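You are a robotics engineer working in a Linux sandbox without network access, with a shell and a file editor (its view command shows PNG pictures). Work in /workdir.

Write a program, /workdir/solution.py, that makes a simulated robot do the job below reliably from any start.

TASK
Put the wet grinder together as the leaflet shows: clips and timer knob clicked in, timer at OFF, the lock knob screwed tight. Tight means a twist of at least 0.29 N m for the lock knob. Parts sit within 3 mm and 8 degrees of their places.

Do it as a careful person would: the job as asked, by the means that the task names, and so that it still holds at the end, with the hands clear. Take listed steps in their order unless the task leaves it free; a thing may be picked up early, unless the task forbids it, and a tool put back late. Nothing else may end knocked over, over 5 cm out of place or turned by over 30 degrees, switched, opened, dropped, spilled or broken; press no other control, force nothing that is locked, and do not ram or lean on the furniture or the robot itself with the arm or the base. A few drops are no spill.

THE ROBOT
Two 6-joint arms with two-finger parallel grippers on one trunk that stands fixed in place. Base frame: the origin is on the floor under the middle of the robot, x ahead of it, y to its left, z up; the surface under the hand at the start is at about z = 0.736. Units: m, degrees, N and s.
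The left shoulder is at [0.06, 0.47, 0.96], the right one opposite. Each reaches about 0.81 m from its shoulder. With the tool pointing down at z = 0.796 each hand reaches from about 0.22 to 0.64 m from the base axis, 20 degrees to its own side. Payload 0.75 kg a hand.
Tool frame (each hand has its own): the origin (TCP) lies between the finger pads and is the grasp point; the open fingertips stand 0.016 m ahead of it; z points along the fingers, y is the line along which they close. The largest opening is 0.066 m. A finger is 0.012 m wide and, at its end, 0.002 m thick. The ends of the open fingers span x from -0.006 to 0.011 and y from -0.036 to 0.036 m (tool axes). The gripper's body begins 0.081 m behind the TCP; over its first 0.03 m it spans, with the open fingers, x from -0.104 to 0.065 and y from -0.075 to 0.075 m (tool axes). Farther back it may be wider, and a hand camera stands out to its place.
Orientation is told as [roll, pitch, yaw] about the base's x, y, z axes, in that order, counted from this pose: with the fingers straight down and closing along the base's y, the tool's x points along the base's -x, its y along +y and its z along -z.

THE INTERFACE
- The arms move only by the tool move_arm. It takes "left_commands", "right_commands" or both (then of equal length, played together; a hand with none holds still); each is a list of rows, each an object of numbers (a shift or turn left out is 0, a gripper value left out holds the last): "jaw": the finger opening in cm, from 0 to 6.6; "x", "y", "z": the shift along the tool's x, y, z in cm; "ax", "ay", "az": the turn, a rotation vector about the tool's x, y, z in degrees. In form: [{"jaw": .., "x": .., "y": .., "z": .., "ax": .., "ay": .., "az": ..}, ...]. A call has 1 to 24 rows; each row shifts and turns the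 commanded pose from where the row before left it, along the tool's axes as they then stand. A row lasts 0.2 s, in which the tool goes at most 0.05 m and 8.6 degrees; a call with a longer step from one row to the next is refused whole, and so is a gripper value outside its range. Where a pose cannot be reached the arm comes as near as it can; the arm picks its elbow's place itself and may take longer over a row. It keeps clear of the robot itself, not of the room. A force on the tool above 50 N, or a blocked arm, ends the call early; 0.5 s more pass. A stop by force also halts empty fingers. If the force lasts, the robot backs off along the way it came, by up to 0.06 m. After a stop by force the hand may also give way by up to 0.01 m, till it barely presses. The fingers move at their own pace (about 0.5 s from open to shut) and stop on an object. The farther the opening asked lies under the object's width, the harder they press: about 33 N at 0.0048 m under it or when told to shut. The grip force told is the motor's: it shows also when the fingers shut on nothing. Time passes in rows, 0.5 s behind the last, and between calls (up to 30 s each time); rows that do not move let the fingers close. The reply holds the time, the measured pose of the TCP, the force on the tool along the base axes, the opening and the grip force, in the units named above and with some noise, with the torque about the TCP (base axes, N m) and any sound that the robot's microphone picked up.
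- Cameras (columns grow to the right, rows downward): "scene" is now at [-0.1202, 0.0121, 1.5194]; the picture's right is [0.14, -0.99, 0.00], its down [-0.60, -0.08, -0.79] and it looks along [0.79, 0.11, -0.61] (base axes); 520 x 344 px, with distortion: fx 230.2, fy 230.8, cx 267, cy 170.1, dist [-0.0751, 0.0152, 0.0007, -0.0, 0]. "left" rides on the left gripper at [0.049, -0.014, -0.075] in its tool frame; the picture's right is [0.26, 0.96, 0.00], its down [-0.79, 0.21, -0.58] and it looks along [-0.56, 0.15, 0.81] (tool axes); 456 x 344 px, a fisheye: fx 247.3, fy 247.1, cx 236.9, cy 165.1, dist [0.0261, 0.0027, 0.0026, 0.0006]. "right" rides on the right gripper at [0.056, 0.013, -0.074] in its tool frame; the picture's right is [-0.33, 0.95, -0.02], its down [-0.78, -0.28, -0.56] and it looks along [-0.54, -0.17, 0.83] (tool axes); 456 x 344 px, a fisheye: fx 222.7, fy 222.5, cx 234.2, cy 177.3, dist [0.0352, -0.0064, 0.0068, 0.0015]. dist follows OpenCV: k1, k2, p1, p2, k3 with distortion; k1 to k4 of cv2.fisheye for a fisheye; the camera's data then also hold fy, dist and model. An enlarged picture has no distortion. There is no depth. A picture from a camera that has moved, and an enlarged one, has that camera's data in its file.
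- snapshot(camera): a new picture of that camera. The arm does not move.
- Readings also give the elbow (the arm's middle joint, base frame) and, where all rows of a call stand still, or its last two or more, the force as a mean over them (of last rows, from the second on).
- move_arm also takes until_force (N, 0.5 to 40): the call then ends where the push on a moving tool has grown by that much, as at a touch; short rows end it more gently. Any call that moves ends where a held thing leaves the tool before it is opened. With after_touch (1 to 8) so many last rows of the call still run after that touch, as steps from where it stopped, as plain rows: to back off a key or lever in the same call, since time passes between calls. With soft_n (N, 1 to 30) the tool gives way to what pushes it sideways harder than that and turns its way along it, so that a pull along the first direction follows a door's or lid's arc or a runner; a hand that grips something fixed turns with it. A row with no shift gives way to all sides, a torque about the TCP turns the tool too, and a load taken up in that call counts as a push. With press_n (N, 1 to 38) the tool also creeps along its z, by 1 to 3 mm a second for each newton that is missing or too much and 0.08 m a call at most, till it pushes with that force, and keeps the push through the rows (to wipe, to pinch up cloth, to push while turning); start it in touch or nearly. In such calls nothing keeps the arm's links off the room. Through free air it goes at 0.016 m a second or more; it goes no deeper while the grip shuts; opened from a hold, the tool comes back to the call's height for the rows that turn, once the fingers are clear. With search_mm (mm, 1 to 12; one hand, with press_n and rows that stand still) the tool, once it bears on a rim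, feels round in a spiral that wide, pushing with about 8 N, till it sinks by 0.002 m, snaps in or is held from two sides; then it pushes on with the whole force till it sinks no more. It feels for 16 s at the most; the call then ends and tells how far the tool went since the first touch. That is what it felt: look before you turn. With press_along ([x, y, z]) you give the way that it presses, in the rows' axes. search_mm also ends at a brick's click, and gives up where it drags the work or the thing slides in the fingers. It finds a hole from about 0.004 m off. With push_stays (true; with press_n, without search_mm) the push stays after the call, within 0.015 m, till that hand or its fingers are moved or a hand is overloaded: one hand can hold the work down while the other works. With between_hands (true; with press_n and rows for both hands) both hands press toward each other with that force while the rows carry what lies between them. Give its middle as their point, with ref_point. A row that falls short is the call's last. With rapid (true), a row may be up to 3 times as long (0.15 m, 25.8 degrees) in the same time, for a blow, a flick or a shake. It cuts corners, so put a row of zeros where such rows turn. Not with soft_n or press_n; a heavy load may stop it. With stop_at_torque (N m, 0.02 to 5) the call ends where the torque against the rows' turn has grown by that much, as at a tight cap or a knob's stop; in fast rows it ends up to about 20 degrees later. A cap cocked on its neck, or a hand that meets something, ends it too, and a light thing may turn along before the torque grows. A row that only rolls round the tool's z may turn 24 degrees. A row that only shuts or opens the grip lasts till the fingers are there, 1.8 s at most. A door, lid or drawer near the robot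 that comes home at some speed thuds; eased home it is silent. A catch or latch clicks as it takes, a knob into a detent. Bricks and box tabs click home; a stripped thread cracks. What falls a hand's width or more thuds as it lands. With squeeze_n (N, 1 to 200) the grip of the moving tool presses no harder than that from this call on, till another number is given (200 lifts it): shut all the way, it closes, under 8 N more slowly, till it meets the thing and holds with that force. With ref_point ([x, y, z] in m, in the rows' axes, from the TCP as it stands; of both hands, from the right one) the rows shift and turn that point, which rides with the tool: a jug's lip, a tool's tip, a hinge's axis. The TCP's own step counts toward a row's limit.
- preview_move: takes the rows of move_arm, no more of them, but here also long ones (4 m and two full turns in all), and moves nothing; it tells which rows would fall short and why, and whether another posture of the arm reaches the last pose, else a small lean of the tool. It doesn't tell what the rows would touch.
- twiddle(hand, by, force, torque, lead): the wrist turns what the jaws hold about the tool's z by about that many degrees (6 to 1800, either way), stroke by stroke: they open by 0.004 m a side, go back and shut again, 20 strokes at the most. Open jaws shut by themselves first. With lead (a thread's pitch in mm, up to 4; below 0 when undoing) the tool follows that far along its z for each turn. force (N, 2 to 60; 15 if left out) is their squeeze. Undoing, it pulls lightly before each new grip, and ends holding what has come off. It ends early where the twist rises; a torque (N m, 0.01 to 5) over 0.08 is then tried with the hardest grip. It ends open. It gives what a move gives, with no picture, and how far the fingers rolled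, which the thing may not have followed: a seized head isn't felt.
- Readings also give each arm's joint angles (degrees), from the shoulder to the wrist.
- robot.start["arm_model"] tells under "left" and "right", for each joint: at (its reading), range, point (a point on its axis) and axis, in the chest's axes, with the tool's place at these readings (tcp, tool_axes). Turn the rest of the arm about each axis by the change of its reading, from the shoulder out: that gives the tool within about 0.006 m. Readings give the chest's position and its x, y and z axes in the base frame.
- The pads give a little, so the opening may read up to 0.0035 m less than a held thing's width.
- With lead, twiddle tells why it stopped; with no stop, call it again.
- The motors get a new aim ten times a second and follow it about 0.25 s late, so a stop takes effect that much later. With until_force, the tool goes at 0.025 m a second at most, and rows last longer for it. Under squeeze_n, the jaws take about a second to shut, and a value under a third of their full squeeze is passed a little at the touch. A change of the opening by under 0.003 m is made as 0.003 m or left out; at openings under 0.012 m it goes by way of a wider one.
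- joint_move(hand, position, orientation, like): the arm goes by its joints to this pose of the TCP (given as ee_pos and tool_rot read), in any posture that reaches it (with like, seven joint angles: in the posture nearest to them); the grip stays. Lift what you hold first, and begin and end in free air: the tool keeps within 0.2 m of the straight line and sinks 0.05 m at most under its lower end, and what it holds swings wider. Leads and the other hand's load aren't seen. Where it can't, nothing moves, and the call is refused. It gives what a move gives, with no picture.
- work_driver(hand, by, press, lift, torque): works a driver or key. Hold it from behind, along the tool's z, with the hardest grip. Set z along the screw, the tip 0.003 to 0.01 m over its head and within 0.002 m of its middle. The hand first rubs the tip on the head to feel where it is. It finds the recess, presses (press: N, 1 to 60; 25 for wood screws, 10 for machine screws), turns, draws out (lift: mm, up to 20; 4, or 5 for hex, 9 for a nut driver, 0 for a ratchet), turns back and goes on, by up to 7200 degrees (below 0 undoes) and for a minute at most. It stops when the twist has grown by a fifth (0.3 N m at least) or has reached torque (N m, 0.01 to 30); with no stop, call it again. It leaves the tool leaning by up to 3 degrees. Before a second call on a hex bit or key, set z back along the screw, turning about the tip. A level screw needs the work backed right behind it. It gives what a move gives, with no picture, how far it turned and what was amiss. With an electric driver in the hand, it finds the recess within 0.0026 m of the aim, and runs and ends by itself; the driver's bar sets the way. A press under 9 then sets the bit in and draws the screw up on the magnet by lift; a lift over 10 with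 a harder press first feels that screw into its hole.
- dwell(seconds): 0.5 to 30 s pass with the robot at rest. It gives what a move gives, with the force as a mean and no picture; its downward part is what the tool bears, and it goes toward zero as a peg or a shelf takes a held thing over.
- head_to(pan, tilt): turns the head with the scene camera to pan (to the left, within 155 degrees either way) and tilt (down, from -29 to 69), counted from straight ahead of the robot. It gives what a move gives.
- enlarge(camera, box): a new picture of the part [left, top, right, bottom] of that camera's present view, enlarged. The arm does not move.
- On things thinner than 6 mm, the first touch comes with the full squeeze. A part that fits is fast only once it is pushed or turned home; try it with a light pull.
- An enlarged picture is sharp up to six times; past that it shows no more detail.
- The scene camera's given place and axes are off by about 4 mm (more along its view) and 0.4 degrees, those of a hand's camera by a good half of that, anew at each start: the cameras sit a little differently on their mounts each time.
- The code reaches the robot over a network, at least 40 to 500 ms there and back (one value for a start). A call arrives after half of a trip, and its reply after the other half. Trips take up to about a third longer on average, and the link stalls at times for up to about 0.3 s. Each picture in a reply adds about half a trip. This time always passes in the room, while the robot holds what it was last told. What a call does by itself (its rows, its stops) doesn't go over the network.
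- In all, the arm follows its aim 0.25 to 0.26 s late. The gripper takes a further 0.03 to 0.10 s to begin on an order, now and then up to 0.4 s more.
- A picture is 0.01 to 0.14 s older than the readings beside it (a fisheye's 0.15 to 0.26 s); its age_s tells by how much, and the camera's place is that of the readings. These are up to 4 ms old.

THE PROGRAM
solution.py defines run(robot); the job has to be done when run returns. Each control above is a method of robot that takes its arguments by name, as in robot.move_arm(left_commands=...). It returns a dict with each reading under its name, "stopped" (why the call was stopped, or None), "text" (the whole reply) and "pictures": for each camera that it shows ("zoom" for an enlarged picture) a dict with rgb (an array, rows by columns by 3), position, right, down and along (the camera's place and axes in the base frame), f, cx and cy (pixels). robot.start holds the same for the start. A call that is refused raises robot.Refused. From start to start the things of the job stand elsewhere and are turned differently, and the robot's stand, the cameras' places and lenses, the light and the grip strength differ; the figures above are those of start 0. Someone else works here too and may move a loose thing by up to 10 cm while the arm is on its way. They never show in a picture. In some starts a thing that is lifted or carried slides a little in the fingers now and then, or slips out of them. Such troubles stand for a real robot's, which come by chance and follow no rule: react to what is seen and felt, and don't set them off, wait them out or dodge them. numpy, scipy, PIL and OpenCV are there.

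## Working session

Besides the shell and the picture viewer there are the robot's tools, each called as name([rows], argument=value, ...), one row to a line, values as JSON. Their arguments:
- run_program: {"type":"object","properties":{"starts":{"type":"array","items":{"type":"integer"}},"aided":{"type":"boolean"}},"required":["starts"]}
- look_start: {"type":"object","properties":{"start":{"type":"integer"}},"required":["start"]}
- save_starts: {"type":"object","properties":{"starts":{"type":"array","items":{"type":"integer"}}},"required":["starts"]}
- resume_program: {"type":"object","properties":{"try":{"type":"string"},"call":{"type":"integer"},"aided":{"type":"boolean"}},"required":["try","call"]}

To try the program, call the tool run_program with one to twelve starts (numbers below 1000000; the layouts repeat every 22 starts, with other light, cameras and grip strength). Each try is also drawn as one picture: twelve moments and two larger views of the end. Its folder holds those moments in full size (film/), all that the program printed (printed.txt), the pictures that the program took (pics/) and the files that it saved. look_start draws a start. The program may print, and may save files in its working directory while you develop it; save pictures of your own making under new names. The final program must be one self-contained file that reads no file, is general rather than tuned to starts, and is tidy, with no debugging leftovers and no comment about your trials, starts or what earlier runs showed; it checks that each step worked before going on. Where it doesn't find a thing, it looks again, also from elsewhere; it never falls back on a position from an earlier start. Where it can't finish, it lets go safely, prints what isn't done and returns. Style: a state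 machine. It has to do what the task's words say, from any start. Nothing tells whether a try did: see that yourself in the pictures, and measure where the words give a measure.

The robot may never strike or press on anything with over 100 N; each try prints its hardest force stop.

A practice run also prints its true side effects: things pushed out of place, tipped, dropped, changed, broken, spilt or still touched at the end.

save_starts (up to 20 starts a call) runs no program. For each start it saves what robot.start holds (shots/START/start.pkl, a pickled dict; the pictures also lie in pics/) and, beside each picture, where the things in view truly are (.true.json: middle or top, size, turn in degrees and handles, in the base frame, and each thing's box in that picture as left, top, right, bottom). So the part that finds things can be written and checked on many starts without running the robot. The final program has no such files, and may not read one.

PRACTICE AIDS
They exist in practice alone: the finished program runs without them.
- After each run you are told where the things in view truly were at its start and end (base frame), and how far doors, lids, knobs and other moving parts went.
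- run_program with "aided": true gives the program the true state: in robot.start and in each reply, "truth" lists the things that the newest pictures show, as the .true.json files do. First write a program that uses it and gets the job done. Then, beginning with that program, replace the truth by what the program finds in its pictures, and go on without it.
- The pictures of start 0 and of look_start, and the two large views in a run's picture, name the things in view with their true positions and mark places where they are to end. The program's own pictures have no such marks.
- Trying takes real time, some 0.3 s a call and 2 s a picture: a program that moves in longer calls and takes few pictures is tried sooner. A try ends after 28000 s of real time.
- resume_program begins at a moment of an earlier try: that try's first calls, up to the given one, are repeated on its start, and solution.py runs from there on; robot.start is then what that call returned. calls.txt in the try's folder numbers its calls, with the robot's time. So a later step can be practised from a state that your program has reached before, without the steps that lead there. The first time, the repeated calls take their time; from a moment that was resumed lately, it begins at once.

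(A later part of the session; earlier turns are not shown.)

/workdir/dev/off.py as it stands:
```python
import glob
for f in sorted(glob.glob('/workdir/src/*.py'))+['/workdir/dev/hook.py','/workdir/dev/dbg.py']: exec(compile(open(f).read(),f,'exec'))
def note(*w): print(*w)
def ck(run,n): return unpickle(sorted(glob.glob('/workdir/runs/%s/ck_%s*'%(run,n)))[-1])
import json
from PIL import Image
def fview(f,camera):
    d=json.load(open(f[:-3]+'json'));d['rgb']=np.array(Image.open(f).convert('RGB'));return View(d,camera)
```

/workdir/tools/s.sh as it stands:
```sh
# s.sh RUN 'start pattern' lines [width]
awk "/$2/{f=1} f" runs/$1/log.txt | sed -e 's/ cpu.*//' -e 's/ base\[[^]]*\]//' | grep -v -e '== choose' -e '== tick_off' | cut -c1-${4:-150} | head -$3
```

run_program(starts=[24,26,27,28,31,45,54], aided=true)

```text
start 24: the program ran to its end; ended at 1027 s after 539 calls; force stops 0; side effects: none; picture: runs/048_start24/film.png
truly, at the start (base frame, m): grinder motor base middle [0.48, 0.014, 0.843], turned -76.0 degrees; drive coupling middle [0.38, -0.2, 0.754], turned 27.0 degrees; grinder drum middle [0.37, 0.306, 0.792], turned -174.0 degrees; seal collar middle [0.484, -0.307, 0.753], turned 82.0 degrees; roller cradle middle [0.668, -0.265, 0.779], turned 63.0 degrees; roller stone middle [0.569, -0.18, 0.775], turned -143.0 degrees; batter wiper middle [0.662, -0.382, 0.768], turned -79.0 degrees; roller stone middle [0.556, -0.312, 0.775], turned -90.0 degrees; batter wiper middle [0.536, -0.388, 0.768], turned 55.0 degrees; pressure sleeve middle [0.497, 0.421, 0.758], turned -69.0 degrees; thrust washer middle [0.409, -0.269, 0.752], turned 30.0 degrees; drum cover middle [0.641, 0.303, 0.761], turned -139.0 degrees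; axle clip middle [0.449, -0.212, 0.759], turned 47.0 degrees; axle clip middle [0.505, -0.254, 0.753], turned 51.0 degrees; lock knob middle [0.424, -0.41, 0.761], turned -63.0 degrees; timer knob middle [0.459, -0.361, 0.76], turned 51.0 degrees
truly, at the end (base frame, m): grinder motor base middle [0.406, -0.002, 0.843], turned -79.0 degrees; grinder drum middle [0.426, 0.001, 0.871], turned 61.0 degrees; roller cradle middle [0.426, 0.001, 0.879], turned 100.0 degrees; roller stone middle [0.417, 0.044, 0.868], turned -80.0 degrees; batter wiper middle [0.485, 0.012, 0.876], turned -79.0 degrees; roller stone middle [0.433, -0.043, 0.868], turned -80.0 degrees; batter wiper middle [0.366, -0.009, 0.876], turned 99.0 degrees; pressure sleeve middle [0.426, 0.001, 0.919], turned -78.0 degrees; thrust washer middle [0.426, 0.001, 0.933], turned 90.0 degrees; drum cover middle [0.426, 0.001, 0.92], turned -162.0 degrees; axle clip middle [0.413, 0.071, 0.886], turned -80.0 degrees; axle clip middle [0.438, -0.069, 0.886], turned 100.0 degrees; lock knob middle [0.426, 0.001, 0.95], turned -155.0 degrees; timer knob middle [0.323, -0.08, 0.831], turned -79.0 degrees
The grinder is put together.
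left: []

start 26: the program ran to its end; ended at 1351 s after 789 calls; force stops 1, the hardest at 50 N; side effects: none; picture: runs/048_start26/film.png
truly, at the start (base frame, m): grinder motor base middle [0.493, 0.038, 0.844], turned -83.0 degrees; drive coupling middle [0.333, -0.192, 0.75], turned 93.0 degrees; grinder drum middle [0.396, 0.334, 0.788], turned 142.0 degrees; seal collar middle [0.449, -0.215, 0.75], turned 175.0 degrees; roller cradle middle [0.636, -0.195, 0.777], turned -54.0 degrees; roller stone middle [0.51, -0.176, 0.773], turned -80.0 degrees; batter wiper middle [0.627, -0.323, 0.766], turned 101.0 degrees; roller stone middle [0.525, -0.279, 0.772], turned 100.0 degrees; batter wiper middle [0.544, -0.372, 0.766], turned 122.0 degrees; thrust washer middle [0.378, -0.326, 0.749], turned -137.0 degrees; drum cover middle [0.695, 0.332, 0.756], turned 132.0 degrees; axle clip middle [0.425, -0.17, 0.756], turned -25.0 degrees; axle clip middle [0.356, -0.256, 0.75], turned -77.0 degrees; lock knob middle [0.405, -0.382, 0.759], turned -122.0 degrees; timer knob middle [0.443, -0.337, 0.757], turned 168.0 degrees; parts board middle [0.512, 0.323, 0.739], turned -89.0 degrees
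truly, at the end (base frame, m): grinder motor base middle [0.408, 0.007, 0.844], turned -84.0 degrees; grinder drum middle [0.43, 0.009, 0.874], turned 139.0 degrees; roller cradle middle [0.429, 0.009, 0.882], turned -109.0 degrees; roller stone middle [0.444, 0.051, 0.87], turned -109.0 degrees; batter wiper middle [0.627, -0.323, 0.766], turned 101.0 degrees; roller stone middle [0.416, -0.032, 0.87], turned 71.0 degrees; batter wiper middle [0.544, -0.372, 0.766], turned 122.0 degrees; pressure sleeve middle [0.505, 0.412, 0.753], turned -171.0 degrees; thrust washer middle [0.377, -0.326, 0.749], turned -137.0 degrees; drum cover middle [0.695, 0.332, 0.756], turned 132.0 degrees; lock knob middle [0.405, -0.382, 0.759], turned -122.0 degrees; timer knob middle [0.442, -0.337, 0.757], turned 168.0 degrees; parts board middle [0.512, 0.323, 0.739], turned -89.0 degrees
the clip is not to be seen
no good hold brings the clip to its place
the clip is not to be seen
the clip is not to be seen
the clip is not where it was
the clip is not to be seen
the clip is not to be seen
the clip is not to be seen
the clip is not to be seen
the clip is not to be seen
the clip is not to be seen
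Not put on: clip, clip, wiper, wiper, sleeve, washer, lock knob, cover, timer knob
left: ['clip']

start 27: the program ran to its end; ended at 1167 s after 585 calls; force stops 0; side effects: none; picture: runs/048_start27/film.png
truly, at the start (base frame, m): grinder motor base middle [0.476, 0.059, 0.849], turned -82.0 degrees; drive coupling middle [0.325, -0.155, 0.761], turned 99.0 degrees; grinder drum middle [0.365, 0.288, 0.797], turned 142.0 degrees; seal collar middle [0.382, -0.225, 0.76], turned 6.0 degrees; roller cradle middle [0.589, -0.176, 0.786], turned 85.0 degrees; roller stone middle [0.485, -0.153, 0.782], turned 97.0 degrees; batter wiper middle [0.631, -0.323, 0.776], turned -105.0 degrees; roller stone middle [0.501, -0.276, 0.782], turned 109.0 degrees; batter wiper middle [0.477, -0.361, 0.776], turned 105.0 degrees; thrust washer middle [0.352, -0.321, 0.759], turned 130.0 degrees; drum cover middle [0.645, 0.331, 0.767], turned 97.0 degrees; axle clip middle [0.419, -0.195, 0.76], turned 138.0 degrees; axle clip middle [0.383, -0.145, 0.76], turned 11.0 degrees; lock knob middle [0.375, -0.377, 0.769], turned -115.0 degrees; timer knob middle [0.407, -0.316, 0.767], turned 57.0 degrees; parts board middle [0.497, -0.252, 0.752], turned -83.0 degrees
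truly, at the end (base frame, m): grinder motor base middle [0.369, 0.018, 0.849], turned -84.0 degrees; grinder drum middle [0.39, 0.02, 0.877], turned 129.0 degrees; roller cradle middle [0.39, 0.019, 0.885], turned -84.0 degrees; roller stone middle [0.394, -0.025, 0.874], turned -84.0 degrees; batter wiper middle [0.33, 0.013, 0.882], turned 96.0 degrees; roller stone middle [0.385, 0.064, 0.874], turned -84.0 degrees; batter wiper middle [0.449, 0.025, 0.882], turned -85.0 degrees; pressure sleeve middle [0.39, 0.02, 0.925], turned 20.0 degrees; thrust washer middle [0.389, 0.02, 0.939], turned -146.0 degrees; drum cover middle [0.39, 0.02, 0.926], turned 66.0 degrees; axle clip middle [0.397, -0.051, 0.892], turned 95.0 degrees; axle clip middle [0.382, 0.09, 0.892], turned -84.0 degrees; lock knob middle [0.389, 0.02, 0.956], turned -37.0 degrees; timer knob middle [0.28, -0.053, 0.837], turned -85.0 degrees; parts board middle [0.457, 0.318, 0.749], turned -83.0 degrees
the left arm was stopped: stopped in row 24 (left hand): the held thing left the tool; the commanded pose is now the measured one
the drum has slipped out of the fingers
the wiper does not go into its place
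The grinder is put together.
left: []

start 28: the program ran to its end; ended at 1171 s after 557 calls; force stops 0; side effects: none; picture: runs/048_start28/film.png
truly, at the start (base frame, m): grinder motor base middle [0.469, 0.034, 0.851], turned -97.0 degrees; drive coupling middle [0.359, -0.156, 0.76], turned -79.0 degrees; grinder drum middle [0.37, 0.333, 0.797], turned -3.0 degrees; seal collar middle [0.354, -0.204, 0.759], turned -84.0 degrees; roller cradle middle [0.626, -0.222, 0.786], turned 87.0 degrees; roller stone middle [0.516, -0.18, 0.781], turned 85.0 degrees; batter wiper middle [0.591, -0.354, 0.775], turned -31.0 degrees; roller stone middle [0.512, -0.263, 0.782], turned 73.0 degrees; batter wiper middle [0.514, -0.352, 0.775], turned -151.0 degrees; pressure sleeve middle [0.52, 0.407, 0.763], turned -145.0 degrees; thrust washer middle [0.353, -0.278, 0.759], turned -29.0 degrees; drum cover middle [0.617, 0.298, 0.765], turned 138.0 degrees; axle clip middle [0.437, -0.161, 0.759], turned -45.0 degrees; axle clip middle [0.442, -0.289, 0.759], turned -41.0 degrees; lock knob middle [0.344, -0.393, 0.768], turned -172.0 degrees; timer knob middle [0.414, -0.326, 0.766], turned -5.0 degrees
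truly, at the end (base frame, m): grinder motor base middle [0.395, 0.018, 0.851], turned -99.0 degrees; grinder drum middle [0.416, 0.016, 0.879], turned -33.0 degrees; seal collar middle [0.416, 0.016, 0.888], turned -33.0 degrees; roller cradle middle [0.416, 0.016, 0.888], turned 82.0 degrees; roller stone middle [0.423, 0.06, 0.876], turned 82.0 degrees; batter wiper middle [0.355, 0.024, 0.885], turned 81.0 degrees; roller stone middle [0.409, -0.029, 0.876], turned 82.0 degrees; batter wiper middle [0.476, 0.007, 0.885], turned -100.0 degrees; pressure sleeve middle [0.415, 0.016, 0.928], turned 170.0 degrees; thrust washer middle [0.415, 0.015, 0.942], turned 42.0 degrees; drum cover middle [0.416, 0.015, 0.929], turned 115.0 degrees; axle clip middle [0.406, -0.056, 0.894], turned 79.0 degrees; axle clip middle [0.426, 0.087, 0.894], turned -99.0 degrees; lock knob middle [0.415, 0.015, 0.96], turned -61.0 degrees; timer knob middle [0.288, -0.028, 0.838], turned -99.0 degrees; parts board middle [0.51, 0.322, 0.748], turned -90.0 degrees
the timer knob is not where it was
The grinder is put together.
left: []

start 31: the program ran to its end; ended at 1019 s after 459 calls; force stops 0; side effects: none; picture: runs/048_start31/film.png
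truly, at the start (base frame, m): grinder motor base middle [0.464, -0.025, 0.851], turned -105.0 degrees; drive coupling middle [0.319, -0.24, 0.756], turned 156.0 degrees; grinder drum middle [0.374, 0.299, 0.795], turned -61.0 degrees; seal collar middle [0.306, -0.312, 0.755], turned 138.0 degrees; roller cradle middle [0.594, -0.287, 0.783], turned 132.0 degrees; roller stone middle [0.469, -0.258, 0.778], turned 94.0 degrees; batter wiper middle [0.614, -0.399, 0.772], turned 120.0 degrees; roller stone middle [0.475, -0.333, 0.779], turned 80.0 degrees; batter wiper middle [0.425, -0.375, 0.772], turned 2.0 degrees; pressure sleeve middle [0.509, 0.346, 0.76], turned -59.0 degrees; thrust washer middle [0.301, -0.396, 0.755], turned -64.0 degrees; drum cover middle [0.64, 0.259, 0.763], turned -22.0 degrees; axle clip middle [0.368, -0.277, 0.762], turned 25.0 degrees; axle clip middle [0.404, -0.306, 0.762], turned 40.0 degrees; lock knob middle [0.331, -0.439, 0.765], turned 145.0 degrees; timer knob middle [0.365, -0.399, 0.763], turned -122.0 degrees
truly, at the end (base frame, m): grinder motor base middle [0.391, -0.009, 0.851], turned -104.0 degrees; grinder drum middle [0.412, -0.014, 0.881], turned -48.0 degrees; seal collar middle [0.412, -0.015, 0.89], turned -64.0 degrees; roller cradle middle [0.412, -0.015, 0.89], turned -105.0 degrees; roller stone middle [0.424, 0.031, 0.878], turned 75.0 degrees; batter wiper middle [0.351, 0.002, 0.887], turned 75.0 degrees; roller stone middle [0.4, -0.06, 0.878], turned 75.0 degrees; batter wiper middle [0.473, -0.032, 0.887], turned -106.0 degrees; pressure sleeve middle [0.412, -0.015, 0.932], turned -86.0 degrees; thrust washer middle [0.412, -0.015, 0.946], turned -97.0 degrees; drum cover middle [0.412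, -0.015, 0.933], turned -51.0 degrees; axle clip middle [0.392, -0.087, 0.897], turned 76.0 degrees; axle clip middle [0.432, 0.058, 0.897], turned -106.0 degrees; lock knob middle [0.412, -0.015, 0.965], turned -122.0 degrees; timer knob middle [0.276, -0.047, 0.839], turned -104.0 degrees; parts board middle [0.475, -0.347, 0.747], turned -86.0 degrees
The grinder is put together.
left: []

start 45: the program ran to its end; ended at 1262 s after 593 calls; force stops 0; side effects: none; picture: runs/048_start45/film.png
truly, at the start (base frame, m): grinder motor base middle [0.552, 0.001, 0.847], turned 101.0 degrees; drive coupling middle [0.389, -0.302, 0.754], turned -85.0 degrees; grinder drum middle [0.405, 0.322, 0.793], turned 167.0 degrees; seal collar middle [0.489, -0.312, 0.753], turned 4.0 degrees; roller cradle middle [0.688, -0.251, 0.78], turned -126.0 degrees; roller stone middle [0.552, -0.254, 0.776], turned -76.0 degrees; batter wiper middle [0.709, -0.368, 0.769], turned 136.0 degrees; roller stone middle [0.573, -0.351, 0.775], turned 104.0 degrees; batter wiper middle [0.587, -0.411, 0.769], turned 87.0 degrees; thrust washer middle [0.439, -0.411, 0.752], turned 4.0 degrees; drum cover middle [0.682, 0.271, 0.761], turned 150.0 degrees; axle clip middle [0.443, -0.353, 0.753], turned -46.0 degrees; axle clip middle [0.545, -0.443, 0.753], turned 51.0 degrees; lock knob middle [0.438, -0.49, 0.762], turned 125.0 degrees; timer knob middle [0.508, -0.374, 0.76], turned 121.0 degrees; parts board middle [0.572, -0.347, 0.745], turned -76.0 degrees
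truly, at the end (base frame, m): grinder motor base middle [0.449, 0.0, 0.847], turned 104.0 degrees; grinder drum middle [0.428, -0.006, 0.877], turned 87.0 degrees; seal collar middle [0.428, -0.006, 0.886], turned -163.0 degrees; roller cradle middle [0.428, -0.005, 0.885], turned 103.0 degrees; roller stone middle [0.439, -0.05, 0.873], turned -76.0 degrees; batter wiper middle [0.489, 0.009, 0.882], turned -76.0 degrees; roller stone middle [0.418, 0.04, 0.873], turned 104.0 degrees; batter wiper middle [0.368, -0.02, 0.882], turned 104.0 degrees; pressure sleeve middle [0.428, -0.006, 0.927], turned 140.0 degrees; thrust washer middle [0.428, -0.005, 0.941], turned 108.0 degrees; drum cover middle [0.429, -0.006, 0.928], turned 117.0 degrees; axle clip middle [0.446, -0.077, 0.892], turned 106.0 degrees; axle clip middle [0.411, 0.066, 0.892], turned -75.0 degrees; lock knob middle [0.428, -0.006, 0.96], turned 51.0 degrees; timer knob middle [0.531, 0.086, 0.835], turned 106.0 degrees
the coupling is not where it was
the fingers did not get hold of the wiper
The grinder is put together.
left: []

start 54: the program ran to its end; ended at 1009 s after 504 calls; force stops 0; side effects: none; picture: runs/048_start54/film.png
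truly, at the start (base frame, m): grinder motor base middle [0.532, -0.067, 0.852], turned -90.0 degrees; drive coupling middle [0.289, -0.261, 0.758], turned -79.0 degrees; grinder drum middle [0.417, 0.165, 0.796], turned -160.0 degrees; seal collar middle [0.399, -0.34, 0.757], turned -58.0 degrees; roller cradle middle [0.587, -0.307, 0.784], turned -89.0 degrees; roller stone middle [0.476, -0.287, 0.78], turned 92.0 degrees; batter wiper middle [0.575, -0.447, 0.773], turned -107.0 degrees; roller stone middle [0.48, -0.366, 0.78], turned 87.0 degrees; batter wiper middle [0.453, -0.462, 0.773], turned -15.0 degrees; pressure sleeve middle [0.542, 0.299, 0.761], turned -18.0 degrees; thrust washer middle [0.336, -0.428, 0.756], turned 48.0 degrees; drum cover middle [0.742, 0.2, 0.764], turned 23.0 degrees; axle clip middle [0.419, -0.266, 0.757], turned 96.0 degrees; axle clip middle [0.312, -0.387, 0.757], turned 136.0 degrees; lock knob middle [0.28, -0.474, 0.756], turned 120.0 degrees; timer knob middle [0.382, -0.433, 0.764], turned 40.0 degrees
truly, at the end (base frame, m): grinder motor base middle [0.38, -0.067, 0.852], turned -88.0 degrees; grinder drum middle [0.402, -0.067, 0.882], turned -125.0 degrees; seal collar middle [0.402, -0.067, 0.891], turned -27.0 degrees; roller cradle middle [0.401, -0.067, 0.891], turned -87.0 degrees; roller stone middle [0.397, -0.02, 0.879], turned -87.0 degrees; batter wiper middle [0.464, -0.064, 0.888], turned -88.0 degrees; roller stone middle [0.403, -0.114, 0.879], turned 92.0 degrees; batter wiper middle [0.337, -0.071, 0.888], turned 93.0 degrees; pressure sleeve middle [0.401, -0.066, 0.933], turned -25.0 degrees; thrust washer middle [0.401, -0.067, 0.947], turned 151.0 degrees; drum cover middle [0.402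, -0.067, 0.933], turned -26.0 degrees; axle clip middle [0.396, 0.008, 0.898], turned -87.0 degrees; axle clip middle [0.405, -0.142, 0.898], turned 92.0 degrees; lock knob middle [0.401, -0.067, 0.966], turned 136.0 degrees; timer knob middle [0.281, -0.136, 0.84], turned -88.0 degrees; parts board middle [0.48, -0.389, 0.749], turned -88.0 degrees
the right arm was stopped: stopped in row 5 (right hand): the held thing left the tool; the commanded pose is now the measured one
the stone has slipped out of the fingers
The grinder is put together.
left: []
```

```bash
cd /workdir && bash tools/s.sh 048_start26 'choose clip' 120; python dev/clips.py 048
```

```text
181 368s plan clip right 9.6 10.1 True 0.0
181 368s == pick clip
183 395s   look 4 base:0.84/40 clip:0.65/104  clip[-1.0, -0.8, -0.2]
187 400s at grip [-0.327, -0.429, 0.162]
188 401s width 24.2 25.3
189 402s == carry clip
189 402s == set_aside clip
192 409s   look 6 base:0.92/196 clip:0.65/108  clip[-1.5, -0.5, 0.1]
193 409s   look 2 base:0.92/95 clip:0.73/216  clip[-1.6, -0.1, 0.1]
198 416s   look 5 base:0.94/154 clip:0.71/117  clip[-1.6, 0.3, 1.7]
198 416s plan clip right 3.2 57.9 False 0.0
198 416s == pick clip
201 425s   look 3 base:0.80/162 clip:0.69/72  clip[-1.6, -0.7, 0.7]
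204 428s at grip [0.614, -0.565, -0.394]
205 430s width 24.2 25.3
206 431s == carry clip
208 439s == align clip
209 439s   look 8 base:0.75/111 crad:0.63/352 clip:0.71/66  clip[-1.8, -0.3, 3.5]
210 439s   look 5 base:0.96/117 crad:0.57/243 clip:0.80/136  clip[-1.9, -0.4, 4.2]
210 439s align [4.6, -4.1, -29.1, 0.4, -2.1, -0.9] [0.7, -0.3, -1.6, -0.1, 0.4, -0.3]
212 442s   look 8 base:0.69/105 crad:0.62/465 ston:0.38/160 clip:0.75/70  clip[-1.5, -0.3, 3.8]
213 442s   look 5 base:0.91/44 crad:0.63/50 ston:0.15/107 clip:0.72/141  clip[-1.8, -0.4, 4.5]
213 442s align [1.9, 0.1, -0.9, -0.6, -0.4, -0.3] [1.1, -0.3, -2.4, 0.3, 0.6, -0.2]
216 447s == insert clip
217 449s insert 0 [-3.0, 1.2, 1.3] [1.1, 6.8, 11.1]
217 449s == release clip
221 452s   look 8 base:0.68/116 crad:0.58/414 ston:0.33/150 clip:0.70/69  clip[-1.6, -0.4, 2.1]
221 452s seated clip True [0.4, -0.9, 1.2, -0.3, 0.3, -4.8]
221 452s == click clip
221 452s == turn_cradle clip
221 452s stroke left -135.0 -135.0 34.8
226 467s   look 7 base:0.36/65 crad:0.75/570 clip:0.51/26  clip[-1.0, -0.0, 2.0]
227 469s at grip [-0.7, -0.9, 0.6]
228 470s width 23.9 25.6
232 478s   look 7 base:0.24/66 crad:0.74/589 clip:0.43/24 wipe:0.33/27  clip[-0.1, 1.2, 2.0]
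232 478s turned -30.1
232 478s == click clip
241 495s press 14 [-3.5, 0.5, -3.5] [15.4, 20.8, 11.5]
242 496s press 21 [-2.2, 2.0, -4.4] [-14.8, -16.7, 16.4]
243 497s press 27 [-3.9, -0.1, -3.9] [15.1, 20.9, 19.3]
244 498s press 32 [-3.4, 0.5, -5.0] [-15.5, -18.7, 28.3]
245 499s press 37 [-3.3, 0.4, -5.2] [-14.7, -16.4, 34.3]
246 500s press 42 [-3.0, 0.3, -5.4] [-17.0, -18.4, 38.6]
249 503s   look 8 base:0.77/202 crad:0.64/432 clip:0.60/96  clip[-0.7, -0.5, 1.3]
249 503s clicked False True [0.1, -0.7, 1.4, -1.2, 0.1, -1.5]
249 503s == click clip
252 508s press 14 [-0.5, 0.7, -2.5] [-7.7, -10.1, 3.8]
253 509s press 21 [-1.6, -0.2, -3.6] [11.9, 14.1, 21.8]
254 510s press 27 [-0.9, 0.2, -4.1] [-4.1, -6.0, 31.0]
255 511s press 32 [-0.7, 0.1, -4.3] [-0.1, 0.1, 38.3]
256 512s press 37 [-0.8, -0.3, -4.4] [10.4, 13.7, 36.3]
257 514s the right arm was stopped: stopped in row 2 (right hand): the force on the tool 
257 514s press 42 [-1.0, 0.6, -2.9] [-6.1, -7.0, 0.0]
261 517s   look 8 base:0.76/205 crad:0.63/452 clip:0.63/95 clip:0.32/13  clip[-0.6, -0.5, 1.2]
261 517s clicked False True [0.4, -0.7, 1.5, -1.2, 0.1, -0.8]
261 517s plan clip right 3.9 7.6 False 0.0
261 517s == pick clip
264 526s   look 6 crad:0.76/319 clip:0.73/68  clip[-0.9, -0.3, 1.0]
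266 530s at grip [-0.505, 0.258, -0.404]
267 531s width 24.2 25.3
268 532s == carry clip
269 534s == align clip
270 534s   look 6 crad:0.69/258 clip:0.72/80  clip[-2.0, -1.1, 0.3]
271 534s   look 5 base:0.92/24 crad:0.77/190 ston:0.25/289 clip:0.66/159  clip[-2.0, -1.4, 0.2]
271 534s align [2.7, 0.4, -34.4, -3.2, 2.8, 0.4] [-0.8, 0.4, 1.9, -1.2, -0.7, 0.3]
273 537s   look 6 crad:0.70/310 clip:0.73/80  clip[-1.8, -1.8, 0.1]
274 537s   look 4 crad:0.74/166 ston:0.38/288 clip:0.70/162  clip[-1.9, -2.1, -0.1]
274 537s align [0.4, 0.7, 3.0, 0.0, -0.1, -0.0] [-1.1, 0.3, 2.4, -1.1, -0.5, 0.3]
277 543s == insert clip
278 545s insert 0 [0.1, -1.3, -2.5] [15.3, 20.0, 17.2]
279 546s snug 1 2.5 [0.6, 2.4, 6.8] [-2.8, -4.3, -7.3]
279 546s == release clip
283 550s   look 6 crad:0.74/373 ston:0.26/218 clip:0.52/51  clip[1.4, 4.6, 20.4]
283 550s   look 6 crad:0.74/251 ston:0.26/220 clip:0.55/41  clip[1.5, 5.1, 21.0]
283 550s seated clip True [0.8, -1.1, 4.6, 0.3, -0.3, -0.6]
283 550s == click clip
287 562s press 14 [-3.3, -4.3, -21.7] [15.6, 18.0, 0.4]
290 564s   look 8 base:0.78/275 crad:0.64/408 clip:0.35/87  clip[-1.2, 3.8, 20.0]
290 564s clicked False False [-2.0, 0.6, 2.7, -0.3, 1.1, -0.6]
290 564s == find clip
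293 570s   look 5 base:0.80/178 crad:0.51/291 ston:0.38/101 
295 570s   look 1 clip:0.43/151  clip[-6.4, 7.1, 14.3]
295 570s in seat clip 0.428 0.0 0.025
296 570s plan clip right 0.587 3.8 False 0.0
296 570s == pick clip
298 578s   look 7 base:0.96/39 clip:0.77/84  clip[-0.9, -0.1, 0.4]
300 580s at grip [0.158, 0.294, 0.864]
301 582s width 24.2 25.3
302 583s == carry clip
303 589s == align clip
304 589s   look 8 base:0.77/214 crad:0.60/422 clip:0.61/82 clip:-0.01/18  clip[-1.7, 0.1, 0.4]
305 589s   look 6 base:0.83/18 crad:0.50/1168 clip:0.77/164  clip[-1.7, 0.2, 0.7]
305 589s align [0.5, 1.4, -30.5, -4.3, 2.5, 0.4] [-0.342, 0.198, 0.4, 0.421, -0.767, 0.592]
307 593s   look 8 base:0.76/269 crad:0.59/409 clip:0.69/82 clip:-0.03/28  clip[-1.9, -0.8, 0.3]
308 593s   look 5 base:0.94/17 drum:0.26/395 crad:0.49/703 ston:0.20/379 clip:0.78/165  clip[-1.7, -0.5, 0.7]
308 593s align [1.0, -0.6, 1.8, 0.1, 0.5, -0.6] [-0.249, 0.181, 0.31, 0.752, -0.824, 0.309]
311 600s == insert clip
312 602s insert 0 [0.854, -0.02, -0.369] [6.9, 8.0, 13.3]
313 603s snug 1 1.6 [1.2, 1.3, 0.9] [-20.3, -26.5, -2.8]
313 603s == release clip
317 607s   look 8 base:0.74/276 crad:0.59/474 clip:0.42/79 clip:-0.03/27  clip[0.9, 8.5, 2.1]
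317 607s   look 8 base:0.74/276 crad:0.64/450 clip:0.67/73 clip:-0.03/27  clip[0.1, 4.7, 1.1]
319 610s   look 9 base:0.76/220 crad:0.67/386 clip:0.66/29 clip:-0.04/22 slee:0.18/10  clip[-0.3, 4.4, 1.8]
319 610s   look 9 base:0.76/220 crad:0.67/384 clip:0.51/49 clip:-0.04/22 slee:0.18/10  clip[-0.5, 5.0, 3.2]
319 610s seated clip False [-1.7, 0.2, 0.7, -0.5, -12.7, 0.7]
319 610s == find clip
322 618s   look 5 base:0.80/178 crad:0.51/289 ston:0.35/100 
324 618s   look 1 clip:0.36/176  clip[-1.5, 7.5, 0.4]
324 618s in seat clip 0.359 0.408 0.177
327 624s   look 9 base:0.74/208 crad:0.45/113 clip:-0.02/32 
328 624s   look 1 clip:0.24/26  clip[-2.4, 10.1, 1.0]
328 624s in seat clip 0.239 0.0 0.336
333 634s   look 7 base:0.75/214 crad:0.50/188 ston:0.24/72 
334 634s   look 1 clip:0.10/17  clip[-0.9, 9.3, 1.1]
334 634s in seat clip 0.099 0.095 -0.058
336 638s   look 9 base:0.80/150 crad:0.47/132 ston:0.14/65 
337 638s   look 1 clip:-0.03/110  clip[-1.1, 9.3, 1.2]
337 638s in seat clip -0.029 0.043 0.369
340 645s   look 1  
342 649s   look 2 base:0.79/53 
-4.6 048 26 279 hand+10 sight+38 perr+1.6 bel-3.0 z+6.7 st-0 r+5.3 z-14 t121 st-2 False
-2.6 048 26 313 hand +8 sight-20 perr+0.5 bel-2.1 z+0.9 st-2 r+5.0 z-13 t117 st-2 False
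-2.1 048 26 217 hand+35 sight +5 perr-0.7 bel-2.9 z+1.3 st+3 r-0.0 z+2 t0  st-1 False
-1.9 048 24 221 hand+35 sight +6 perr+0.4 bel-1.6 z+1.7 st-1 r+0.2 z-0 t2  st-1 True
-1.9 048 54 257 hand+23 sight -6 perr+0.2 bel-1.7 z-0.4 st+0 r+0.7 z+2 t0  st+0 True
-1.6 048 54 213 hand+22 sight -8 perr+0.5 bel-1.1 z-1.0 st-1 r+0.5 z+2 t0  st-0 True
-1.5 048 31 186 hand+13 sight-11 perr-0.6 bel-2.1 z+0.8 st+0 r-0.2 z+2 t0  st-2 True
-1.2 048 28 225 hand+35 sight +6 perr-0.3 bel-1.5 z+1.5 st-1 r+0.9 z+2 t0  st-1 True
-1.1 048 28 271 hand+30 sight +6 perr+0.5 bel-0.6 z-1.2 st+2 r-0.1 z-0 t0  st-2 wiper
-1.1 048 45 293 hand+14 sight-14 perr-0.8 bel-1.9 z-1.4 st+2 r+0.8 z+2 t0  st+0 True
-1.0 048 45 260 hand+36 sight +7 perr-0.9 bel-1.9 z+2.6 st+4 r+0.7 z+2 t0  st+1 clip
-0.6 048 24 265 hand+13 sight-13 perr-0.8 bel-1.4 z-0.6 st+3 r-0.8 z+1 t0  st+1 True
-0.5 048 27 288 hand+14 sight-10 perr-0.1 bel-0.6 z-1.6 st+4 r+0.4 z+1 t0  st+0 wiper
0.0 048 31 216 hand+30 sight +4 perr-1.5 bel-1.4 z-0.2 st+5 r+1.0 z+1 t0  st-2 wiper
0.9 048 27 236 hand+35 sight +6 perr-1.8 bel-0.8 z+0.3 st+4 r+0.3 z+1 t0  st-1 clip
2.0 048 45 217 hand+35 sight +6 perr-3.1 bel-1.1 z+1.7 st+4 r+0.8 z+1 t0  st+1 clip
```

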